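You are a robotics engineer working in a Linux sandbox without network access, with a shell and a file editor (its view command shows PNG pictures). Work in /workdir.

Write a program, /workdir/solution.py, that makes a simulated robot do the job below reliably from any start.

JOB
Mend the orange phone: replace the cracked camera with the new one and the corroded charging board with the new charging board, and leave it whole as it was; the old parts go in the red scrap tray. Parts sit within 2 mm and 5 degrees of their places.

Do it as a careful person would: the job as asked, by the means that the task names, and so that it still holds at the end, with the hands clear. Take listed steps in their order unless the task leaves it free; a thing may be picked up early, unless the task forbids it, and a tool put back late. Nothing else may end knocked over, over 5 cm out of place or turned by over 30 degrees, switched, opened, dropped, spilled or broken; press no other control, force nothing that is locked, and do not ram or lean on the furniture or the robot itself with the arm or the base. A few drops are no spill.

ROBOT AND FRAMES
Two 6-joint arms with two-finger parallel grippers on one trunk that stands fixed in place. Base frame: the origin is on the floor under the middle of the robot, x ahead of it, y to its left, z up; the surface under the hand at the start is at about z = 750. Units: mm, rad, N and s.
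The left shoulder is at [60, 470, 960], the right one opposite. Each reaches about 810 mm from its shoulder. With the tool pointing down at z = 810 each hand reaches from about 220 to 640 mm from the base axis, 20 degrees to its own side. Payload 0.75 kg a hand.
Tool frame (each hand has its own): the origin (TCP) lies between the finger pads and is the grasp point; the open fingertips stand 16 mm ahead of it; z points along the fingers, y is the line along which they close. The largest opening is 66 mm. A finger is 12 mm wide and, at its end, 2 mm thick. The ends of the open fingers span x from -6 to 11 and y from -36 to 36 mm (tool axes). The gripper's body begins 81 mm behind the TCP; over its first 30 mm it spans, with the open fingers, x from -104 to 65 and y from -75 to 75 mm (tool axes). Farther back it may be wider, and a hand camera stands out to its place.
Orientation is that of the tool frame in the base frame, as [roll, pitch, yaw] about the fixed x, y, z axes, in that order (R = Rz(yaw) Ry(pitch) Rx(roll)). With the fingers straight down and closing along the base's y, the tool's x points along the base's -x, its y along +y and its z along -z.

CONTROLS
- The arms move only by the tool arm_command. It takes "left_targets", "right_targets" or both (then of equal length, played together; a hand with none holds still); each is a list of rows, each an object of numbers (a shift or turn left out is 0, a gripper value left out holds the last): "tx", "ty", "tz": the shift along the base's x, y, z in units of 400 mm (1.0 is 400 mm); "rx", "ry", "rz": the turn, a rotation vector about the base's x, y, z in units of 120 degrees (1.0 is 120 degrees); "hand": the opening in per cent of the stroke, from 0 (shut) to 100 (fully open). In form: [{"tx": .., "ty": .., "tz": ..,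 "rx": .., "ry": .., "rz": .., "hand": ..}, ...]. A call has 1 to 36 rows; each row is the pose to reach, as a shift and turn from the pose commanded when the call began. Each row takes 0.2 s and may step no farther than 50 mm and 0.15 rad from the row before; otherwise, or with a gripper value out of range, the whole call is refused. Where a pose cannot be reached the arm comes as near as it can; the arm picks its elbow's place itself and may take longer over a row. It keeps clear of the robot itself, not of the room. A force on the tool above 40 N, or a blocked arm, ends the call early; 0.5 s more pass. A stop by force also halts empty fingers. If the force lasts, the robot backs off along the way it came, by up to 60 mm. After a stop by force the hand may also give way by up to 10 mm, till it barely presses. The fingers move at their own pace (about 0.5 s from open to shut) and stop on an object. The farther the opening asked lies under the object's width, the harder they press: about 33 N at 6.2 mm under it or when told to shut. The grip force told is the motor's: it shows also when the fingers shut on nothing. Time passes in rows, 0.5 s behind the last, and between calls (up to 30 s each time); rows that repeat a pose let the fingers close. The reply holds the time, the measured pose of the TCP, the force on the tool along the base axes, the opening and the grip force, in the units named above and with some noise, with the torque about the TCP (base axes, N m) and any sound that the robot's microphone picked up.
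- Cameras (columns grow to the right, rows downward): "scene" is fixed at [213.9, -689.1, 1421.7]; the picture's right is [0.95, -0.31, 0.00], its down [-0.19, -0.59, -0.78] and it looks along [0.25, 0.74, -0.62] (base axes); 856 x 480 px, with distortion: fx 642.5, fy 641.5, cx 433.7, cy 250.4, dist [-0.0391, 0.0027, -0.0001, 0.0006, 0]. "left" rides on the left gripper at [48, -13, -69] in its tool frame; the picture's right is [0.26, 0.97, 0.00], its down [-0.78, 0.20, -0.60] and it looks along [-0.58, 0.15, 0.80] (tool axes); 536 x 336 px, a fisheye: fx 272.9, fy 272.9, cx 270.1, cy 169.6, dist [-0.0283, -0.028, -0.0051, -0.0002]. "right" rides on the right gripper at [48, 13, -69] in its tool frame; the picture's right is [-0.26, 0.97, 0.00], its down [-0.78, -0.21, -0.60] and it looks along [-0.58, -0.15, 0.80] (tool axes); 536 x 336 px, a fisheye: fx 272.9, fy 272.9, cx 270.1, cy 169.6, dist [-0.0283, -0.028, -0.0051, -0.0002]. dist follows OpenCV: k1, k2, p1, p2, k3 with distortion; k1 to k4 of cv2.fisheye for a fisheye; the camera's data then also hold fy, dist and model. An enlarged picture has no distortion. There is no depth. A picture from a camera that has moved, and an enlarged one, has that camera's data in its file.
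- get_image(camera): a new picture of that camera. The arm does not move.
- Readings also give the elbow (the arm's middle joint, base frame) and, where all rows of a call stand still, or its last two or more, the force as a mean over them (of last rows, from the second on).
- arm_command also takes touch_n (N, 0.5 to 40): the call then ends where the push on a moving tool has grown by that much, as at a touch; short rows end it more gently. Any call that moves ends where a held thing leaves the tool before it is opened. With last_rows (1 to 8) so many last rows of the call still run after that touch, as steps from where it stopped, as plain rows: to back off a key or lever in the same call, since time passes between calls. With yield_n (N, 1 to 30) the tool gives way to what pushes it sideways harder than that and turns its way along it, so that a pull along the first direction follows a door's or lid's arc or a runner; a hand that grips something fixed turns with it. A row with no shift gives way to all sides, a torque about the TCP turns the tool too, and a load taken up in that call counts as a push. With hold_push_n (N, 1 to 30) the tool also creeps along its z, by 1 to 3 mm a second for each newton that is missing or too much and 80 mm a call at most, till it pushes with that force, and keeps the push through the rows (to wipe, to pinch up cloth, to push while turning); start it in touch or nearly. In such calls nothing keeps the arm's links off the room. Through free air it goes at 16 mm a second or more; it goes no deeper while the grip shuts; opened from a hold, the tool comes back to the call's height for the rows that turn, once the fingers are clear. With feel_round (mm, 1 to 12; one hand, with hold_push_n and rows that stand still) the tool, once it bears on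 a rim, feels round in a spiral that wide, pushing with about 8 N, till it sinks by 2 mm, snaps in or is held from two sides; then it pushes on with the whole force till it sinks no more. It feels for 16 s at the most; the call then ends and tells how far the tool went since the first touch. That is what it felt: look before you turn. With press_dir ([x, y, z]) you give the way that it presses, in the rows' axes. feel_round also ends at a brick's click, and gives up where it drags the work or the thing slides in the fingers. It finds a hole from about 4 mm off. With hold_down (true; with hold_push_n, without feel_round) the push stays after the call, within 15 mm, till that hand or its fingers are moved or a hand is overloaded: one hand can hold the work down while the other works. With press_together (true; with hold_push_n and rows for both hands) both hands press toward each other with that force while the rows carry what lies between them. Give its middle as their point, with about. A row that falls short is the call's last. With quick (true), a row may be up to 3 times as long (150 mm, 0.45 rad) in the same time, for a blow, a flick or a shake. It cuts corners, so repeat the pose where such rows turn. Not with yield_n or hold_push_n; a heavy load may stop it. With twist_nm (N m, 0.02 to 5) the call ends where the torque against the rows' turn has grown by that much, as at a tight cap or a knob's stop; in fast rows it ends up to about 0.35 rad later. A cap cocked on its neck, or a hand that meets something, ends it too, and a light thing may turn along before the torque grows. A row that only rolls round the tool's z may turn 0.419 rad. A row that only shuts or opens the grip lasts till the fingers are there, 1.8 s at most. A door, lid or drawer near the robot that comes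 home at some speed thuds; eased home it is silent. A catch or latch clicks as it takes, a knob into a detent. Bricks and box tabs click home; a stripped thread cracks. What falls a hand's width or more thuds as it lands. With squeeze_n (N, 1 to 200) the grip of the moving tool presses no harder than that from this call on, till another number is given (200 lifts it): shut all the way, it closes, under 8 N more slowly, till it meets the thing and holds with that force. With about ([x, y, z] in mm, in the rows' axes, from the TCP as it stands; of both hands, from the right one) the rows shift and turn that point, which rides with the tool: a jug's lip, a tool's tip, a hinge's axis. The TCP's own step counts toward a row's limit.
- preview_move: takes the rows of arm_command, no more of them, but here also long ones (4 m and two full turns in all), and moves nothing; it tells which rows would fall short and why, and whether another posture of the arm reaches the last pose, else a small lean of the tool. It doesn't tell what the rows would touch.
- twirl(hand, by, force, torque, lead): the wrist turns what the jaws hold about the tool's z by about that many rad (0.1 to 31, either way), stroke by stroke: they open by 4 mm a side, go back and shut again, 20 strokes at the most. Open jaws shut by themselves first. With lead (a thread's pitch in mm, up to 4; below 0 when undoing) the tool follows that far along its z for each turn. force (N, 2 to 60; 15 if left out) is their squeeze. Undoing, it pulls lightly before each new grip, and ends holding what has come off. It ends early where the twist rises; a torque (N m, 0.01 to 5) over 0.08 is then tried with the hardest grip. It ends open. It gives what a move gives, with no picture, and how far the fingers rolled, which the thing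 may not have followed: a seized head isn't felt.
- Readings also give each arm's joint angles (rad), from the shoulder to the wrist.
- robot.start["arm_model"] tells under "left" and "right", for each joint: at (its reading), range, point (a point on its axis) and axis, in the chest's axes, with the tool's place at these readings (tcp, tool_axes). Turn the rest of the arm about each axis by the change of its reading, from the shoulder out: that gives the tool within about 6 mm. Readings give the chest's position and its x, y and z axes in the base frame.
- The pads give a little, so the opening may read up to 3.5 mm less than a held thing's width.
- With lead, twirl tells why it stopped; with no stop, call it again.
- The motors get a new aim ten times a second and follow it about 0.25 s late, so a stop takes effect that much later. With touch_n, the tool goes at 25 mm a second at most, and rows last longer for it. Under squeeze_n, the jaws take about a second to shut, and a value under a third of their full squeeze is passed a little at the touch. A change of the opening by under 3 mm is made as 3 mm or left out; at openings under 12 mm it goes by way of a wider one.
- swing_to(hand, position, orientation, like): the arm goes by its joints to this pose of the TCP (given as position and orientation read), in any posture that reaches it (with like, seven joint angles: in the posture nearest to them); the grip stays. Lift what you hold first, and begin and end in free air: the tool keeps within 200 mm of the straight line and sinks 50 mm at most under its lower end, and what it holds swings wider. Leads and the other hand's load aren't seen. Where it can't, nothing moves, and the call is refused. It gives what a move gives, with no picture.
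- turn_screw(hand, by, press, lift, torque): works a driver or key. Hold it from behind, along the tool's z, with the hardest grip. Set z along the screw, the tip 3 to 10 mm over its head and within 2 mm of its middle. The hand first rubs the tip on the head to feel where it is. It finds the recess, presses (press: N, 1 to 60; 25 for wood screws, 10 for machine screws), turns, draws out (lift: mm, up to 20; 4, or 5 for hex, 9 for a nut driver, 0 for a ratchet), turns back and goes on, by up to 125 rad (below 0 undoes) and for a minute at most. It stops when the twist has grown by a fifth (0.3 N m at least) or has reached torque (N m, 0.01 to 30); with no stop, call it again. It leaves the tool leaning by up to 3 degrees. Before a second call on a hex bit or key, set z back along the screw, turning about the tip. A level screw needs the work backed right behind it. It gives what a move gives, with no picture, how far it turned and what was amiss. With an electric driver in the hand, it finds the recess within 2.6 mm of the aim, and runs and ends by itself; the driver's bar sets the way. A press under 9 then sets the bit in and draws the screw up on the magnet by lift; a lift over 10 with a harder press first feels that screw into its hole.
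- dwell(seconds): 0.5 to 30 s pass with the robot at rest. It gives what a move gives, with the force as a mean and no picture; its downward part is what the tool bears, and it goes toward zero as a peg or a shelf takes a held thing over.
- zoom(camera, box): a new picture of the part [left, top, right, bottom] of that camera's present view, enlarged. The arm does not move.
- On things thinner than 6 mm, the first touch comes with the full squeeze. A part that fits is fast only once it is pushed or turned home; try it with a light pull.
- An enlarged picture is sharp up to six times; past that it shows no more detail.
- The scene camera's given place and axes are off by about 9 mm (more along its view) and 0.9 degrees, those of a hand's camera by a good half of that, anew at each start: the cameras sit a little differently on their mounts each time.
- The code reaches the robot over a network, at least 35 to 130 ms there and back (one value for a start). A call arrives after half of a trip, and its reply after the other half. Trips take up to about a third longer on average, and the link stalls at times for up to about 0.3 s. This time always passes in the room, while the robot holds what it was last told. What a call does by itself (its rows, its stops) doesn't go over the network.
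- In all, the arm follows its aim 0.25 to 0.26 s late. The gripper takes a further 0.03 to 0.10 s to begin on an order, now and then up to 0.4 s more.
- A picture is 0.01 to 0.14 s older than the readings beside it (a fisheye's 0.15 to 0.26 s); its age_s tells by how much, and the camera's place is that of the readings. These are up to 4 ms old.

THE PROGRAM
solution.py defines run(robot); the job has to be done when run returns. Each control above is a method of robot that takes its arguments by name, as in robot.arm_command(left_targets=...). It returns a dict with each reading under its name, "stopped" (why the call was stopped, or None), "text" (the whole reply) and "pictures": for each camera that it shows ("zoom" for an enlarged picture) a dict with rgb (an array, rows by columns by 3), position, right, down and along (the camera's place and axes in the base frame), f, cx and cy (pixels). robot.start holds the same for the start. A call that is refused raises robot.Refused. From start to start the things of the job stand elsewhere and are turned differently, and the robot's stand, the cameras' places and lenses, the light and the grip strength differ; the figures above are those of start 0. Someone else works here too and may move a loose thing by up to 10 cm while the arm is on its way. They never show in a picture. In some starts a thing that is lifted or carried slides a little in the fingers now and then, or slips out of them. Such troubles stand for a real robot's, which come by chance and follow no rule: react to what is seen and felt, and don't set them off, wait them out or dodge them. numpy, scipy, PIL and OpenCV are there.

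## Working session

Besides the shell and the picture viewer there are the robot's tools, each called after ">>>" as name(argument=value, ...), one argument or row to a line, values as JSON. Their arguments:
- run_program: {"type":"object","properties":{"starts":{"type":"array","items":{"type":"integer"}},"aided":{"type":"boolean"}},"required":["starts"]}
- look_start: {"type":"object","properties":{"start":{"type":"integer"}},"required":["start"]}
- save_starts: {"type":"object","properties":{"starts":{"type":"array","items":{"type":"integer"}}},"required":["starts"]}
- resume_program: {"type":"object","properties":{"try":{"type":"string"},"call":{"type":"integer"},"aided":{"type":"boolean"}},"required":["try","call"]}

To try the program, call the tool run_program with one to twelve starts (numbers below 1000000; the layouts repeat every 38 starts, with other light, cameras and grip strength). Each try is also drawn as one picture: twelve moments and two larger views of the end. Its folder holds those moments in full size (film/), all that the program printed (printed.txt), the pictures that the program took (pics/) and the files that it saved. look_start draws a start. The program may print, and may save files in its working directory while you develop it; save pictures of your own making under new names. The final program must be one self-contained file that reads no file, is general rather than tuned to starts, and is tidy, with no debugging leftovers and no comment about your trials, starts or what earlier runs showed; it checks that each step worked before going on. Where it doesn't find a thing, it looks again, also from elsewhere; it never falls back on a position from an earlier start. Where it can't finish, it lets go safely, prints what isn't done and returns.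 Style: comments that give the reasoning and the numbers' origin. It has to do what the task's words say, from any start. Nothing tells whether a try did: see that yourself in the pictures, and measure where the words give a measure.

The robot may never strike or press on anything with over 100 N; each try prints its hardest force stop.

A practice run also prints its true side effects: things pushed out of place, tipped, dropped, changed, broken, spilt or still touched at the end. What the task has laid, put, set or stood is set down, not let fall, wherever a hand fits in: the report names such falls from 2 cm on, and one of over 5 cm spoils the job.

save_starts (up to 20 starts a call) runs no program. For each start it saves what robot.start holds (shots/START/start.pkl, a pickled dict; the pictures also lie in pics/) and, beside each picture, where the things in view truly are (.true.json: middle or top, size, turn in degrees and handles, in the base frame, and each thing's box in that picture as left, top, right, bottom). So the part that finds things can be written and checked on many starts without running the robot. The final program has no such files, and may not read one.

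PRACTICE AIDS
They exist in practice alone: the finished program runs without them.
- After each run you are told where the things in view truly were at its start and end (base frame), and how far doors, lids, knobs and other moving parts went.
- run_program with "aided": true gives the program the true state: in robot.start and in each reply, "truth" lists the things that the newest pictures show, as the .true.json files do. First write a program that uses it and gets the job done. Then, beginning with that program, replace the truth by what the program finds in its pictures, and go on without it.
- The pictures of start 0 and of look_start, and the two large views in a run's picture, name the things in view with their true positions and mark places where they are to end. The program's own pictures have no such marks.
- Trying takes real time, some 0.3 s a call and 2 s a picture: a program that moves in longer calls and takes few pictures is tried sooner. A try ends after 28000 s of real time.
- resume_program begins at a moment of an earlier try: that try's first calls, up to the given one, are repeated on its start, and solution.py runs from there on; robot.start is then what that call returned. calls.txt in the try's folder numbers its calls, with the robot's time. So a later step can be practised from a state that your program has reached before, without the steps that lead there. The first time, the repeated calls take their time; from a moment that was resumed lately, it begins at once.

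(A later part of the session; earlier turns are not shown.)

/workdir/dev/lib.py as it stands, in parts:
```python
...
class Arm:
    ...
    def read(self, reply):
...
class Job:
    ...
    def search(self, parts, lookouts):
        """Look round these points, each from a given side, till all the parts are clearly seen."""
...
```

View /workdir/pics/t.png

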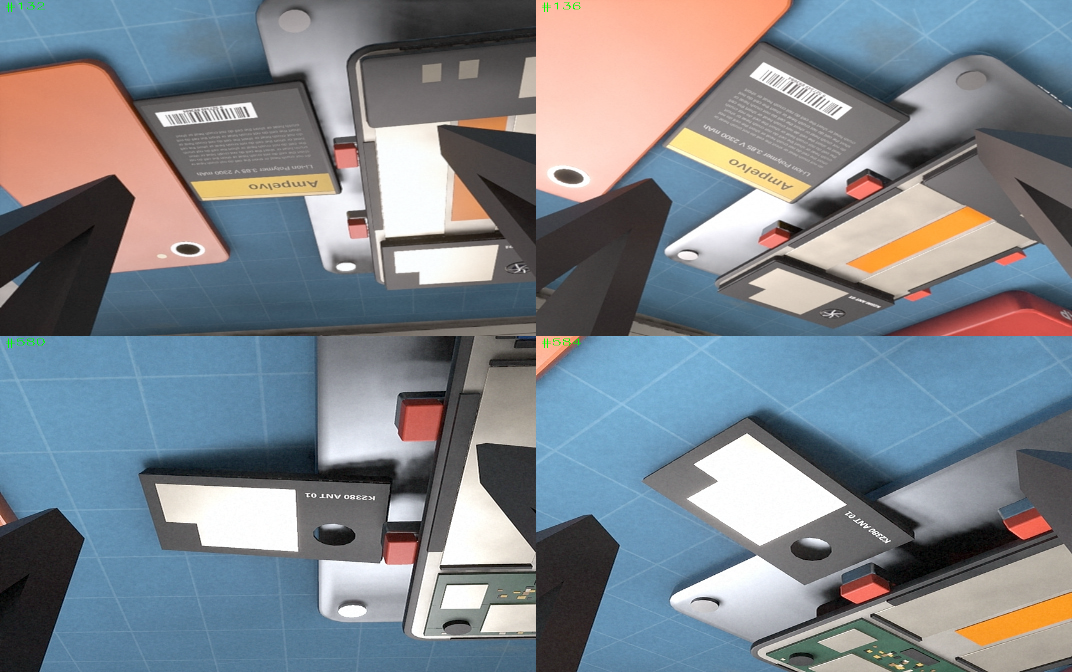

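```bash
cd /workdir && cat > /tmp/slips.py <<'EOF'
import glob,re,collections
rows=[];tries=0
for d in sorted(glob.glob('/workdir/runs/*_start*')):
    try: L=open(d+'/out.txt').read().split('\n')
    except: continue
    if not any('PLAN' in l for l in L): continue
    drill=any('DROP' in l for l in L)
    tries+=1; part=None; last=None
    for i,l in enumerate(L):
        m=re.search(r'PLAN (aside|in the scrap tray|in the phone|down on the way) (\w+) grip .* lean \d+ ([a-z ]+) \[',l)
        if m: part=m.group(3); where=m.group(1)
        if 'MISHAP' in l and 'held thing left' in l:
            for k in L[i+1:i+60]:
                if 'PLAN' in k: rows.append((d[14:],part,where,'(no inspect)',0)); break
                m=re.search(r'inspected %s .*\|true \[(.*)\] (\S+) (\S+)'%part,k)
                if m: rows.append((d[14:],part,where,m.group(1),int(m.group(3)))); break
print(tries,len(rows))
c=collections.Counter(r[1] for r in rows); print(c)
for r in rows:
    if 'camera' in (r[1] or '') or r[4]>60: print(r)
EOF
python3 /tmp/slips.py; sed -n 1,200p dev/harness.py
```

```text
146 97
Counter({'new charging board': 32, 'battery': 21, 'corroded charging board': 12, 'mainboard cover': 12, 'phone back': 9, 'speaker housing': 5, 'new camera': 4, 'cracked camera': 2})
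('032_start120', 'new camera', 'in the phone', '-48. 144.  11.', 0)
('032_start120', 'new camera', 'in the phone', ' -9. 112.   0.', 0)
('032_start129', 'new camera', 'in the phone', '51. 17. 34.', 0)
('037_start98', 'cracked camera', 'in the scrap tray', ' 15. 100.   4.', 0)
('040_start200', 'new camera', 'in the phone', ' -2. 108.   0.', 0)
('041_start231', 'cracked camera', 'down on the way', '-79.  83.   0.', 180)


# ---- development harness
import pickle, time, sys, traceback, io, base64, zlib
np.set_printoptions(precision=2, suppress=True, linewidth=200)
LIMIT = [2500]; LOG = []; OUT = open('out.txt', 'w'); CALLS = [0]; T0 = time.time(); JOB = []; TRUTH = {}; STATE = None
class Rec:
    def __init__(s, robot):
        s._r = robot; s.start = robot.start; s.Refused = robot.Refused
        for t in robot.start.get('truth') or []: TRUTH[t['name']] = t
    def __getattr__(s, n):
        if n.startswith('__'): raise AttributeError(n)
        f = getattr(s._r, n)
        def g(**kw):
            if CALLS[0] > LIMIT[0]: raise KeyError('limit')
            r = f(**kw); CALLS[0] += 1
            k = dict(r)
            if k.get('pictures'):
                k['pictures'] = {c: dict(p, rgb=cv2.imencode('.jpg', p['rgb'], [cv2.IMWRITE_JPEG_QUALITY, 97, cv2.IMWRITE_JPEG_SAMPLING_FACTOR, cv2.IMWRITE_JPEG_SAMPLING_FACTOR_444])[1].tobytes()) for c, p in k['pictures'].items()}
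                r['pictures'][list(r['pictures'])[0]]['call'] = CALLS[0]
                for t in r.get('truth') or []:
                    if 'centre' in t and t['name'] in TRUTH and t['name'] != 'battery cell' and norm(np.subtract(t['centre'], TRUTH[t['name']]['centre'])) > 6 and not (JOB and JOB[0].load and JOB[0].load.name in t['name']) and TRUTH[t['name']].get('free', 1):
                        say('   TRUTH moved', t['name'], TRUTH[t['name']]['centre'], '->', t['centre'], t['yaw'], t['tilt'])
                    TRUTH[t['name']] = dict(t, free=not (JOB and JOB[0].load and JOB[0].load.name in t['name']))
            LOG.append((n, kw, k))
            extra = [l for l in r.get('text', '').split('\n') if l.startswith('heard') or n not in ('zoom', 'get_image') and not l.startswith(('left_', 'right_', 'chest', 'clock', 'right joints', 'left joints', 'stops so far'))]
            if extra or r.get('stopped'): say('   TEXT', extra or r.get('stopped'))
            return r
        return g
def say(*a): print('[%d]' % CALLS[0], *a, file=OUT, flush=True)
_View = View.__init__
def _vinit(s, picture): _View(s, picture); s.call = picture.get('call', 0)
View.__init__ = _vinit
def rel(part, place):
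    ph = JOB[0].phone if JOB and JOB[0].phone is not None else np.eye(4); p = inv(ph) @ place; f = carry(p, part.shape.foot)
    s = '%s %s yaw %.1f tilt %.1f' % (part.name, f, yaw_of(p) / DEG, tilt_of(p) / DEG)
    if norm(f - part.shape.foot) < 16: s += ' off %s' % (f - part.shape.foot)
    t, c = TRUTH.get(part.name.replace('battery', 'slim battery')), TRUTH.get('phone chassis')
    if t and c: s += ' |true %s %.0f %.0f' % (np.r_[np.subtract(t['centre'], c['centre'])[:2], t['foot_top_z'][0] - 750].round(0), t['yaw'] + 90, t['tilt'])
    return s
def note(kind, *a):
    if kind == 'fit': pass
    elif kind == 'follow': LOG.append(('follow', CALLS[0], a))
    elif kind == 'settle': say('      settle', a[0], a[1][:3], a[1][3:] / DEG)
    elif kind == 'view': LOG.append(('view', a[0].call, a[0].pose.copy(), *a[1:]))
    elif kind == 'checkpoint': JOB[:] = [a[0]]; checkpoint(*a)
    elif kind in ('spot', 'inspected', 'see', 'load', 'sunk'):
        LOG.append(('part', CALLS[0], kind, a[0].name, a[1].copy(), a[2], [(s.name, p.copy()) for s, p in JOB[0].scene(a[0])] if JOB else []))
        say(kind, rel(a[0], a[1]), *(['%.2f' % x if np.isscalar(x) else np.r_[x[:3], x[3:] / DEG] for x in a[2:]]))
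    elif kind == 'plan': say('PLAN', a[1], a[2], 'grip', a[3].frame[:2, 3], round(yaw_of(a[3].frame) / DEG), 'lean %.0f' % (np.arccos(-a[3].tool[2, 2]) / DEG), rel(a[0], a[4]).split('|')[0], '%.1f' % a[5])
    elif kind == 'down': say('   down', a[0][:3], a[0][3:] / DEG)
    elif kind == 'phone': say(kind, a[0][:3, 3], yaw_of(a[0]) / DEG, a[1])
    else: say(kind, *a)
class _P(pickle.Pickler):
    def persistent_id(s, o):
        if isinstance(o, Rec): return 'robot'
        if isinstance(o, Shape): return 'shape ' + o.name
        if isinstance(o, type) and o.__name__ in ('Hand', 'Job', 'Part', 'Grip'): return 'class ' + o.__name__
def checkpoint(job, name):
    b = io.BytesIO(); _P(b).dump((job, name, TRUTH)); open('ck_%d.pkl' % CALLS[0], 'wb').write(b.getvalue())
    say('==== STEP', name, *((job.steps()[-name][0].name, job.steps()[-name][1]) if name else ('review',)), 'real %.0f' % (time.time() - T0))
def restore(blob, robot):
    class U(pickle.Unpickler):
        def persistent_load(s, p): return robot if p == 'robot' else SHAPES[p[6:]] if p.startswith('shape') else globals()[p[6:]]
    job, left, truth = U(io.BytesIO(zlib.decompress(base64.b64decode(blob)))).load(); TRUTH.update(truth); JOB[:] = [job]
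    global Hand
    keep, Hand = Hand, lambda *a: None
    fresh = object.__new__(Job); _init(fresh, robot); Hand = keep
    for old, new in zip(job.parts, fresh.parts):
        old.__dict__.update({k: v for k, v in new.__dict__.items() if k not in ('place', 'sure') and (k in ('grips', 'least', 'shape') or k not in old.__dict__)})
    for k, v in fresh.__dict__.items(): job.__dict__.setdefault(k, v)
    return job, left
_init = Job.__init__
def _jinit(s, robot): _init(s, robot); JOB[:] = [s]
Job.__init__ = _jinit
def experiment(robot):
    if STATE is None: return main(robot)
    job, left = restore(STATE, robot); steps = job.steps()[12 - left:] if len(job.steps()) == 12 else job.steps()[-left:]
    Job.__new__ = lambda cls, robot: job; Job.__init__ = lambda s, r: None; Job.survey = lambda s: None
    full = Job.steps; first = [True]
    Job.steps = lambda s: steps if first and first.pop() else full(s)
    main(robot)
def run(robot):
    robot = Rec(robot)
    try: experiment(robot)
    except Exception as e:
        say(traceback.format_exc()); print('EXC', repr(e))
    finally:
        pickle.dump(LOG, open('log.pkl', 'wb')); say('real time %.0f' % (time.time() - T0))
```

```bash
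cd /workdir && awk -F'[][]' '$2>=399 && $2<=433' runs/041_start233/out.txt | cut -c1-190; cat src/e_hand.py
```

```text
[399] located right [ 420.6  -148.43   86.7 ] [-0.28 -0.47 -0.13] [0.11 0.06 0.07] 0.87
[399] spot new charging board [-17.84  64.16   3.71] yaw 4.5 tilt 11.6 |true [-18.  65.  -1.] 5 13 0.88 0.94
[399] spot new charging board [-17.85  64.16   3.72] yaw 4.5 tilt 11.5 |true [-18.  65.  -1.] 5 13 0.88 0.94
[399] spot new charging board [-2.57 65.06  8.64] yaw -175.8 tilt 14.1 |true [-18.  65.  -1.] 5 13 0.47 0.62
[399] spot new charging board [-34.24  69.08   8.12] yaw 95.5 tilt 17.7 |true [-18.  65.  -1.] 5 13 0.26 0.52
[399] spot new charging board [-34.82  76.63   6.85] yaw 94.3 tilt 6.0 |true [-18.  65.  -1.] 5 13 0.28 0.52
[399] spot new charging board [-18.36  64.48   4.26] yaw 4.4 tilt 12.3 |true [-18.  65.  -1.] 5 13 0.91 0.91
[399] spot new charging board [-18.35  64.49   4.25] yaw 4.4 tilt 12.3 |true [-18.  65.  -1.] 5 13 0.91 0.90
[399] spot new charging board [-21.55  55.52  24.72] yaw 3.6 tilt 20.8 |true [-18.  65.  -1.] 5 13 0.64 0.78
[399] spot new charging board [-21.83  58.66  17.19] yaw 9.1 tilt 20.0 |true [-18.  65.  -1.] 5 13 0.64 0.75
[399] spot new charging board [-12.1   54.51  28.64] yaw -177.4 tilt 22.4 |true [-18.  65.  -1.] 5 13 0.50 0.63
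[399] inspected new charging board [-18.5   64.05   5.2 ] yaw 4.5 tilt 12.2 |true [-18.  65.  -1.] 5 13 0.89
[399] PLAN in the phone right grip [-48.   0.] 0 lean 0 new charging board [-21.85  -0.    32.8 ] yaw 0.0 tilt 0.0 off [-0. -0.  0.]  5.4
[403] located right [ 411.36 -117.12   43.29] [ 0.39  0.24 -0.24] [-0.33  0.14 -0.08] 0.82
[403] see new charging board [-18.71  64.04   5.17] yaw 4.7 tilt 12.2 |true [-18.  65.  -1.] 5 13 0.81
[406] located right [ 410.74 -119.58   31.87] [-0.02 -0.07 -0.31] [-0.04  0.04  0.  ] 0.8
[406] see new charging board [-18.66  64.06   5.12] yaw 4.7 tilt 12.2 |true [-18.  65.  -1.] 5 13 0.81
[407]       settle 0 [-0.42  0.45 -0.4 ] [ 0.09 -0.02 -0.08]
[408]    down [1.3  0.66 0.37] [ 0.13 -0.17  0.1 ]
[408]       settle 0 [-1.3  -0.66 -0.37] [-0.13  0.17 -0.1 ]
[409] gripped 12.2 [0.3  0.12 0.02]
[409] MISHAP the fingers have missed the new charging board
[415] located right [ 401.55 -123.96   73.64] [-0.   -0.08  0.17] [ 0.19 -0.3  -0.03] 0.76
[418] located right [ 413.95 -149.65   74.23] [-0.41  0.04  0.5 ] [0.07 0.05 0.05] 0.9
[418] spot new charging board [-18.47  64.62  -0.2 ] yaw 4.1 tilt 0.3 |true [-18.  65.  -1.] 4 1 0.81 0.65
[418] spot new charging board [ 0.83 66.    0.97] yaw -175.8 tilt 1.4 |true [-18.  65.  -1.] 4 1 0.56 0.51
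[418] spot new charging board [ 0.51 65.91  6.97] yaw -176.1 tilt 10.3 |true [-18.  65.  -1.] 4 1 0.41 0.50
[418] spot new charging board [-10.3   65.01   7.88] yaw -177.1 tilt 26.6 |true [-18.  65.  -1.] 4 1 0.34 0.48
[418] spot new charging board [-25.44  46.7   26.48] yaw -177.2 tilt 34.3 |true [-18.  65.  -1.] 4 1 0.21 0.45
[418] spot new charging board [-18.52  64.81  -0.29] yaw 4.3 tilt 0.9 |true [-18.  65.  -1.] 4 1 0.92 0.76
[418] spot new charging board [-18.51  64.82  -0.31] yaw 4.2 tilt 1.1 |true [-18.  65.  -1.] 4 1 0.88 0.75
[418] spot new charging board [-24.03  51.44  27.76] yaw 8.0 tilt 17.7 |true [-18.  65.  -1.] 4 1 0.44 0.61
[418] spot new charging board [-6.35 61.01 10.03] yaw 176.8 tilt 16.0 |true [-18.  65.  -1.] 4 1 0.53 0.59
[418] spot new charging board [-20.05  46.43  35.8 ] yaw -176.3 tilt 5.5 |true [-18.  65.  -1.] 4 1 0.34 0.56
[418] inspected new charging board [-18.62  64.61   0.15] yaw 4.2 tilt 0.6 |true [-18.  65.  -1.] 4 1 0.88
[418] PLAN in the phone right grip [-52.5   0. ] 90 lean 6 new charging board [-21.85  -0.    32.8 ] yaw 0.0 tilt 0.0 off [-0. -0.  0.]  22.5
[422] located right [ 402.92 -121.9    43.01] [-0.07  0.06  0.18] [0.03 0.13 0.05] 0.89
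[422] see new charging board [-18.48  64.6    0.01] yaw 4.3 tilt 0.0 |true [-18.  65.  -1.] 4 1 0.90
[425] located right [ 402.16 -122.67   27.97] [-0.18 -0.15 -0.07] [ 0.04 -0.07 -0.03] 0.85
[425] see new charging board [-18.52  64.6    0.04] yaw 4.4 tilt 0.1 |true [-18.  65.  -1.] 4 1 0.90
[426]       settle 0 [-0.45 -0.42  0.7 ] [-0.03  0.03 -0.04]
[427]    down [ 0.92  0.31 -0.37] [ 0.08 -0.26  0.06]
[427]       settle 0 [-0.92 -0.31  0.37] [-0.08  0.26 -0.06]
[428] gripped 17.0 [-1.   -0.06  0.06]
[430] located right [ 403.38 -122.43   18.32] [ 0.02 -0.05  0.28] [-0.06 -0.14  0.09] 0.81
[430] load new charging board [-18.46  64.43   0.29] yaw 4.4 tilt 0.1 |true [-18.  65.  -1.] 4 1 0.87 [-0.15 -0.02 -0.1  -0.07 -0.06 -0.07]
[432]    TEXT ['stopped in row 6 (right hand): the held thing left the tool; the commanded pose is now the measured one']
[432] MISHAP stopped in row 6 (right hand): the held thing left the tool; the commanded pose is now the measured one


# ---------------------------------------------------------------- looking with a hand

# Boxes of the hand camera's picture; the fingertips are near column 268, row 105.
WIDE, MIDDLE = [70, 20, 470, 280], [120, 10, 420, 200]
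PICTURE_AGE = 0.2  # s; the hand cameras' pictures are about this much older than the readings
SWING_HEIGHT = 125.0  # a swing may dip by 50 mm, and the fingertips must still clear the phone


def facing(heading, lean=0.0):
    """The tool's axes with the fingers down, or leaning so that they point a little ahead."""
    return rot((0, 0, heading)) @ rot((0, -lean, 0)) @ DOWN


class Hand(Arm):
    """An arm that tells from its camera where its tool truly is."""

    def __init__(self, robot, side, sounds):
        super().__init__(robot, side, sounds)
        picture = robot.start["pictures"][side]
        self.centre, self.f = (picture["cx"], picture["cy"]), picture["f"]
        self.size = np.array(picture["rgb"].shape[1::-1])
        self.sign = 1 if side == "left" else -1
        self.looked = None  # the tool's pose at the last look
        self.calibrated = False

    def view(self, box):
        """An enlarged picture, which unlike the fisheye's own has no distortion."""
        reply = self.robot.zoom(camera=self.side, box=box)
        self.listen(reply)
        view = View(reply["pictures"]["zoom"])
        self.attach([view])
        return view

    def attach(self, views):
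        """Give the views the poses of the camera and the fingers, as these are now believed to be."""
        for view in views:
            view.pose, view.fingers = self.tool @ self.mount, (finger_shape(self.opening), self.tool)

    def box(self, point, radius):
        """The part of the fisheye's picture that shows this much round a point."""
        ray = carry(inv(self.tool @ self.mount), point)
        half = np.clip(self.f * radius / norm(ray), 90, 150) * np.array([1, 0.7])
        middle = np.clip(self.centre + self.f * unit(ray[:2]) * np.arccos(unit(ray)[2]), half, self.size - half)
        return [int(v) for v in np.r_[middle - half, middle + half]]

    def park(self):
        """Rise clear of the bench and go to the robot's side, out of the other arm's way."""
        if self.tool[2, 3] < SWING_HEIGHT:
            self.move(shifted(self.tool, (0, 0, SWING_HEIGHT - self.tool[2, 3])))
        self.swing(pose((300, 300 * self.sign, 1050), DOWN))

    def enter(self, point):
        """Swing in over the bench and come down to where the grid round this point shows well."""
        high, low = self.gaze(point, SWING_HEIGHT, 0), self.gaze(point, 80, 0)
        q = None if high is None or low is None else self.solve(high)
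        if q is None:
            raise Mishap("a place is out of the arm's reach")
        self.swing(self.forward(q)[0])
        self.move(low)
        self.looked = None
        if not self.calibrated:
            self.calibrate()

    def calibrate(self):
        """Find where the camera sits on the hand from the outline of the fingers."""
        corner = pose(self.mount[:3, 3])
        ahead = inv(self.mount) @ corner
        sightings = []
        for opening in (40, STROKE):
            self.fingers(opening)
            for box in (WIDE, MIDDLE):
                sightings.append((self.view(box), ahead, finger_edges(self.opening).moved(inv(corner))))
        found, share = fit_edges(sightings, spread((6, 4, 5), 0.5))
        note("mount", inv(ahead @ found @ inv(corner))[:3, 3], six(found)[3:] / DEG, share)  #DEV
        if share < 0.7:
            raise Mishap("the fingers do not stand out from what is behind them")
        self.mount, self.calibrated = inv(ahead @ found @ inv(corner)), True

    def align(self, views, tool, edges, scene, sigma, search=True):
        """Fit the tool's pose, from a guess, to these edges: the pose and the share of them seen."""
        self.rest = gap(tool, self.modelled(self.q, self.errors)[0])
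        self.attach(views)
        shown = [seen_edges(view, scene + [view.fingers], edges).moved(inv(tool)) for view in views]
        found, share = fit_edges([(view, inv(self.mount), seen) for view, seen in zip(views, shown)], sigma, search)
        return tool @ inv(found), share * min(1, sum(map(len, shown)) / 60)

    def locate(self, fixed, scene, boxes):
        """Look, and correct the tool's pose by the mat's grid and the things that stand fast."""
        time.sleep(PICTURE_AGE)  # or the first picture may show the end of the move
        views, guess = [self.view(box) for box in boxes], self.tool
        things = Edges.join(shape.edges.moved(place) for shape, place in fixed)
        # Seen flatter than 35 degrees, the phone's edges crowd together and mislead the fit by up to 2 mm.
        things = things.only(unit(views[0].pose[:3, 3] - things.points)[:, 2] > np.sin(35 * DEG))
        edges = Edges.join([things, grid_edges(guess[:2, 3], 70 + guess[2, 3])])
        tool, share = guess, 0
        if self.looks:  # the farther the hand has come since the last look, the more it may be off
            way = np.inf if self.looked is None else norm(gap(guess, self.looked) / spread(50, 15))
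            tool, share = self.align(views, guess, edges, scene, spread(1, 0.35) * min(1 + way, 4.5))
        # The bare readings may be 12 mm and 10 degrees off. A right fit shows about 0.8 of the edges, a wrong one 0.4.
        for sought, sigma in ((edges, spread(6, 2.5)), (things, spread(8, 3)), (edges, spread(6, 5))):
            if share < (0.6 if self.looks else 0.75):
                rough, _ = self.align(views, guess, sought, scene, sigma)
                other = self.align(views, rough, edges, scene, spread(2, 0.7))
                tool, share = other if other[1] > share + 0.08 else (tool, share)
        if norm(tool[:3, 3] - guess[:3, 3]) > 0.7:  # other edges are hidden from there
            tool, share = self.align(views, tool, edges, scene, spread(1, 0.35), False)
        note("located", self.side, tool[:3, 3], gap(tool, guess)[:3], gap(tool, guess)[3:] / DEG, round(share, 2))  #DEV
        if share < (0.45 if self.looks else 0.6):
            self.rest = gap(guess, self.modelled(self.q, self.errors)[0])
            raise Mishap("the mat's grid is not to be seen")
        self.learn(tool)
        self.looked = tool
        self.attach(views)
        for view in views:  #DEV
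            note("view", view, self.tool, self.opening)  #DEV
        return views

    def gaze(self, point, height, turn):
        """A pose, the fingertips at this height, from which the point shows between the fingers.

        The hand faces the point from the shoulder's side, or from this far round it.
        """
        toward = (point - self.shoulder)[:2]
        lean = np.clip((norm(toward) - 340) / 5, -25, 0) * DEG  # back, near the shoulder, to keep the wrist out
        axes = facing(np.arctan2(toward[1], toward[0]) + turn, lean)
        camera = self.mount[:3, 3]
        drop = height - point[2] + TIP - camera[2]
        for slope in np.arange(0.6, 1.5, 0.1):  # ahead over down; the tips themselves are at 0.5
            tool = pose(point - axes @ (camera + drop * np.array([-slope, -camera[1] / 85, 1])), axes)
            if np.isfinite(self.strain(tool)):
                return tool
        return None
```

```bash
cd /workdir && cat src/d_arm.py; ls runs/041_start233/ runs/041_start232; sed -n 416,420p runs/041_start233/calls.txt | cut -c1-200
```

```text
# ---------------------------------------------------------------- arm

JOINTS = [0, 1, 3, 4, 5, 6]  # of the seven readings; the third is no joint
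STIFFNESS = np.array([45, 280, 240, 11, 39, 12]) * 1e3  # N mm / rad, from presses on the mat
# A joint moves only while its aim lies outside this band (rad) round it, measured by small steps.
BAND = np.array([5.2, 3.3, 6.7, 1.9, 1.9, 5.9]) * 1e-3
# The arm's weight shifts and widens the bands, by so much for each mm that the tool stands out from the joint.
SAG = np.array([0, 43.5, 32, 40, 20, 0]) * 1e-6
DRAG = np.array([0, 19.7, 0, 0, 0, 0]) * 1e-6
IDLE = np.array([1, 1, 1.5, 3, 1, 5]) * 1e-3  # rad, each worth about half a millimetre
SCATTER = spread(0.5, 0.13)  # by this much the same move ends elsewhere each time
ROW = spread(45, 7.5)  # the longest step that is asked of one row
ELBOW_LEAST = 0.5  # rad; the elbow is straight at 0.2, and near that it answers poorly
WRIST = 200.0  # from the TCP back to the wrist
FULL_REACH = 600.0  # from shoulder to wrist, with the elbow bent that little
REACH = FULL_REACH - 10  # what is planned with, since corrections need some room
TABLE = 750.0


class Arm:
    """One arm: its kinematics, what its pictures have taught about them, and exact moves.

    Poses are in the station's frame. The readings are some degrees off, which is modelled by
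    offsets of the joints, the base and the hand; what is left at the last look is added as it is.
    """

    def __init__(self, robot, side, sounds):
        self.robot, self.side, self.sounds = robot, side, sounds
        model, chest = robot.start["arm_model"][side], np.array(robot.start["chest position"])
        self.zero = np.array(model["at"])[JOINTS]
        self.points = np.array(model["point"])[JOINTS] + chest
        self.axes = unit(np.array(model["axis"])[JOINTS])
        self.home = pose(model["tcp"] + chest, Rotation.from_matrix(np.transpose(model["tool_axes"])).as_matrix())
        self.read(robot.start)
        self.aim = self.q.copy()
        self.bias = np.zeros(6)  # what SAG misses, learned on the way
        self.base = flat(0, 0, -TABLE)  # the base frame in the station's frame
        self.errors = np.zeros(18)
        self.rest = np.zeros(6)
        self.looks = []
        camera = View(robot.start["pictures"][side]).pose
        self.mount = inv(self.reading) @ camera

    # -- kinematics

    def forward(self, q):
        """The tool's pose in the base frame by the readings q, and its Jacobian."""
        motion, points, axes = np.eye(4), [], []
        for point, axis, angle in zip(self.points, self.axes, q - self.zero):
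            points.append(carry(motion, point))
            axes.append(motion[:3, :3] @ axis)
            turn = rot(axis * angle)
            motion = motion @ pose(point - turn @ point, turn)
        tool = motion @ self.home
        return tool, np.vstack([np.cross(axes, tool[:3, 3] - np.array(points)).T, np.transpose(axes)])

    def modelled(self, q, errors):
        """The same in the station's frame, with these errors of the joints, the base and the hand (six each)."""
        tool, jacobian = self.forward(q + errors[:6])
        base = small(errors[6:12]) @ self.base
        return base @ tool @ small(errors[12:]), np.kron(np.eye(2), base[:3, :3]) @ jacobian

    def truly(self, q):
        """The same by all that the pictures have taught."""
        tool, jacobian = self.modelled(q, self.errors)
        return shifted(tool, self.rest), jacobian

    @property
    def tool(self):
        return self.truly(self.q)[0]

    def solve(self, goal, q=None, model=None):
        """The readings at which the tool is at goal; None if the arm does not reach it."""
        q = np.array(self.q if q is None else q)
        if model is None:
            model, q[2] = self.truly, max(q[2], ELBOW_LEAST)
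        scale = np.array([1, 1, 1, 200, 200, 200])
        for _ in range(40):
            tool, jacobian = model(q)
            miss, jacobian = gap(goal, tool) * scale, jacobian * scale[:, None]
            if norm(miss) < 0.01:
                return q
            step = np.linalg.solve(jacobian.T @ jacobian + np.eye(6), jacobian.T @ miss)
            q += step * min(1, 0.2 / abs(step).max())
        return None

    @property
    def shoulder(self):
        return carry(small(self.errors[6:12]) @ self.base, self.points[1]) + self.rest[:3]

    def reach(self, tools):
        """From the shoulder to the wrist, for each of these poses."""
        return tools[..., :3, :] @ inv(small(self.errors[12:])) @ (0, 0, -WRIST, 1) - self.shoulder

    def strain(self, tools):
        """How awkward each of these poses is for the arm; infinite where it is out of bounds."""
        reach = self.reach(tools)
        stretch, heading, lean = norm(reach, axis=-1), heading_of(tools), np.arccos(np.clip(-tools[..., 2, 2], -1, 1))
        skew = heading - np.arctan2(reach[..., 1], reach[..., 0]) / 2
        strain = (np.maximum(stretch - 565, 0) / 20) ** 2 + (lean / (14 * DEG)) ** 2 + (skew / (70 * DEG)) ** 2
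        strain += np.maximum(300 - stretch, 0) / 10  # folded this far, the arm nearly lines up forearm and tool
        within = (stretch > 180) & (stretch < REACH) & (abs(heading) < 102 * DEG) & (lean < 48 * DEG)
        return np.where(within, strain, np.inf)

    def learn(self, tool):
        """Take in that the tool is now seen to be at this pose."""
        fresh = all(abs(q - self.q).max() > 0.06 for q, _ in self.looks)
        if fresh:
            self.looks = self.looks[-24:] + [(self.q.copy(), tool)]
            expected = np.r_[np.array([2, 1, 1, 5, 3, 5]) * DEG, spread((15, 15, 5), (0.3, 0.3, 2)), spread(3, 1)]

            def misses(scaled):
                return np.concatenate([gap(seen, self.modelled(q, scaled * expected)[0]) / spread(0.5, 0.15)
                                       for q, seen in self.looks] + [scaled])
            self.errors = least_squares(misses, self.errors / expected, max_nfev=4).x * expected
        self.rest = gap(tool, self.modelled(self.q, self.errors)[0])

    # -- calls

    def read(self, reply):
        side = self.side
        axes = Rotation.from_euler("xyz", reply[side + "_orientation"]).as_matrix()
        self.reading = pose(reply[side + "_position"], axes)
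        # The pose is told ten times as finely as the angles, so they are worked back from it.
        rough = np.array(reply[side + "_joint angles"])[JOINTS]
        q = self.solve(self.reading, rough, self.forward)
        self.q = rough if q is None else q
        self.force = np.array(reply[side + "_wrist_force"])  #DEV
        self.opening = reply[side + "_opening"]
        self.listen(reply)

    def listen(self, reply):
        for line in reply["text"].splitlines():
            if line.startswith("heard: "):
                self.sounds += line[len("heard: "):].split(", ")

    def call(self, control, **arguments):
        try:
            reply = control(**arguments)
        except self.robot.Refused as refusal:
            raise Mishap(f"the {self.side} arm refused a move: {refusal}") from None
        self.read(reply)
        return reply

    def swing(self, goal):
        """Go to a pose of the base frame by the joints, after which the aim is known exactly."""
        angles = Rotation.from_matrix(goal[:3, :3]).as_euler("xyz")
        self.call(self.robot.swing_to, hand=self.side, position=goal[:3, 3].tolist(), orientation=angles.tolist())
        aim = self.solve(goal, self.q, self.forward)
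        self.aim = self.q.copy() if aim is None else aim

    def reset(self):
        """Learn the aim anew where the arm stands; a stop leaves it in doubt."""
        self.swing(self.forward(self.q + self.lead(0))[0])

    def send(self, aims, opening=None):
        """Play a row for each of these aims (joint angles), and more where they lie far apart."""
        steps = []
        for start, end in zip([self.aim] + aims, aims):
            change = gap(self.forward(end)[0], self.forward(start)[0]) / ROW
            count = 1 + int(max(norm(change[:3]), norm(change[3:])))
            steps += [start + (end - start) * k / count for k in range(1, count + 1)]
        for first in range(0, len(steps), 36):
            start, rows = self.forward(self.aim)[0], []
            for aim in steps[first:first + 36]:
                change = gap(self.forward(aim)[0], start) / spread(400, 120)
                rows.append(dict(zip(("tx", "ty", "tz", "rx", "ry", "rz"), change.tolist())))
                if opening is not None:
                    rows[-1]["hand"] = float(np.clip(100 * opening / STROKE, 0, 100))
            reply = self.call(self.robot.arm_command, **{self.side + "_targets": rows})
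            self.aim = aim
            if reply["stopped"] or "out of reach" in reply["text"]:
                self.aim = self.q + np.clip(0, self.lead(-1), self.lead(1))
                raise Mishap(reply["stopped"] or "a row fell short")

    def fingers(self, opening):
        """Open or shut the fingers with the arm at ease, so that the jolt does not move it."""
        self.send([self.q + self.lead(0)] * 3, opening)

    # -- exact moves

    def lead(self, way, q=None):
        """How far the aims must lie from the joints for these to move this way (-1, 0 or 1 each)."""
        levers = self.forward(self.q if q is None else q)[1][2]
        return SAG * levers + self.bias + way * (BAND + DRAG * abs(levers))

    def follow(self, path, opening=None, free=True, least=IDLE):
        """Go along these readings, with each joint's aim leading it by its friction band.

        A joint that has less than the least to go is left where it sticks, or keeps its lead.
        """
        last = ([self.q] + path)[-2]
        easing = [path[-1] + share * (last - path[-1]) for share in (0.35, 0.12, 0)]  # or the joints overshoot
        path = np.array([self.q, *path[:-1], *easing])
        way, turned, aims = np.zeros(6), path[0], []
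        for k in range(1, len(path)):
            ahead = path[k:] - path[k - 1]
            beyond = abs(ahead) > least
            onward = np.where(beyond.any(0), np.sign(ahead[beyond.argmax(0), range(6)]), way)
            way, turned = onward, np.where(onward == way, turned, path[k - 1])
            if not aims:
                aims.append(path[0] + self.lead(way))  # take up the slack first, so that the path is straight
            aims.append(path[k] + self.lead(way, path[k]))
        self.send(aims + [aims[-1]], opening)
        if free:  # from the joints that have surely moved; slowly, since one move is mostly scatter
            self.bias += 0.06 * (path[-1] - self.q) * (abs(path[-1] - turned) > 0.006)
        note("follow", self.side, path[0], path[-1], self.q, way, turned, free, len(path), np.r_[self.bias, BAND], self.forward(self.q)[1][2])  #DEV

    def path(self, goals, pace):
        """The readings along straight lines through these poses, bent inward where the arm is too short."""
        path, now, q = [], self.tool, self.q
        for goal in goals:
            change = gap(goal, now)
            count = int(np.ceil(max(norm(change[:3]) / pace, norm(change[3:]) / 0.08, 1)))
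            for k in range(1, count + 1):
                tool = shifted(now, change * k / count)
                reach = self.reach(tool)
                q = self.solve(shifted(tool, unit(reach) * min(0, FULL_REACH - norm(reach))), q)
                if q is None or q[2] < ELBOW_LEAST - 0.15:
                    raise Mishap("a place is out of the arm's reach")
                path.append(q)
            now = goal
        return path

    def move(self, *goals, pace=25.0, opening=None, free=True):
        """Go along straight lines through these poses, pace mm a row."""
        self.follow(self.path(goals, pace), opening, free)

    def slant(self):
        """The way the tool goes, for each mm of height, when the shoulder alone turns."""
        way = self.truly(self.q)[1][:, 1]
        return way / way[2]

    def settle(self, goal, within, tries, slanted=False, free=True):
        """Nudge the joints till the tool is within these bounds (mm, rad) of the goal.

        Every joint that is moved misses a little, so as few as will do are moved. With slanted,
        what counts sideways is how far the tool is from the shoulder's arc through the goal.
        """
        measure = np.eye(6)
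        measure[:2, 2] = -self.slant()[:2] * slanted
        measure /= within[:, None]
        for attempt in range(tries + 1):
            tool, jacobian = self.truly(self.q)
            miss, jacobian = measure @ gap(goal, tool), measure @ jacobian
            if abs(miss).max() < 1 or attempt == tries:
                note("settle", attempt, miss * within)  #DEV
                return abs(miss).max() < 1
            scatter = inv(self.forward(self.q)[1]) * SCATTER
            options = []
            for pattern in range(1, 64):
                chosen = [j for j in range(6) if pattern >> j & 1]
                step = np.zeros(6)
                step[chosen] = np.linalg.lstsq(jacobian[:, chosen], miss, rcond=None)[0]
                cost = norm(miss - jacobian @ step) ** 2 + norm(jacobian[:, chosen] @ scatter[chosen]) ** 2
                options.append((cost, pattern, step))
            self.follow([self.q + min(options)[2]], free=free, least=1e-4)

    def sink(self, depth):
        """Go down by the shoulder alone: the other joints stick, so the tool cannot stray sideways."""
        turn = -np.eye(6)[1] * depth / self.truly(self.q)[1][2, 1]
        self.follow([self.q + share * turn for share in (0.35, 0.7, 1)], free=False, least=1e-4)

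    def bear(self, forces):
        """Push straight down with the fingertips, harder step by step (N), till a snap is heard.

        The joints' known stiffness gives the force far better than the readings do.
        """
        q, snaps = self.q, self.sounds.count("snap")
        tool, jacobian = self.truly(q)
        give = jacobian.T @ np.r_[0, 0, -1, np.cross(tool[:3, :3] @ TIPS, (0, 0, -1))] / STIFFNESS
        band = self.lead(1) - self.lead(0)
        for force in forces:
            aim = q + force * give + self.lead(np.clip(force * give / band, -1, 1))
            self.send([(self.aim + aim) / 2] + [aim] * 3)
            note("bear", force, gap(self.tool, tool)[:3], self.force)  #DEV
            if self.sounds.count("snap") > snaps:
                return
        self.send([(self.aim + self.q + self.lead(0)) / 2] + [self.q + self.lead(0)] * 2)
runs/041_start232:
calls.txt
ck_51.pkl
ck_75.pkl
film
film.png
log.pkl
out.txt
pics
printed.txt
solution.py

runs/041_start233/:
calls.txt
ck_106.pkl
ck_164.pkl
ck_191.pkl
ck_219.pkl
ck_263.pkl
ck_320.pkl
ck_54.pkl
ck_80.pkl
film
film.png
log.pkl
out.txt
pics
printed.txt
solution.py
416 724.0 s arm_command
417 724.3 s zoom
418 724.4 s zoom
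419 733.7 s arm_command
420 735.7 s arm_command
```

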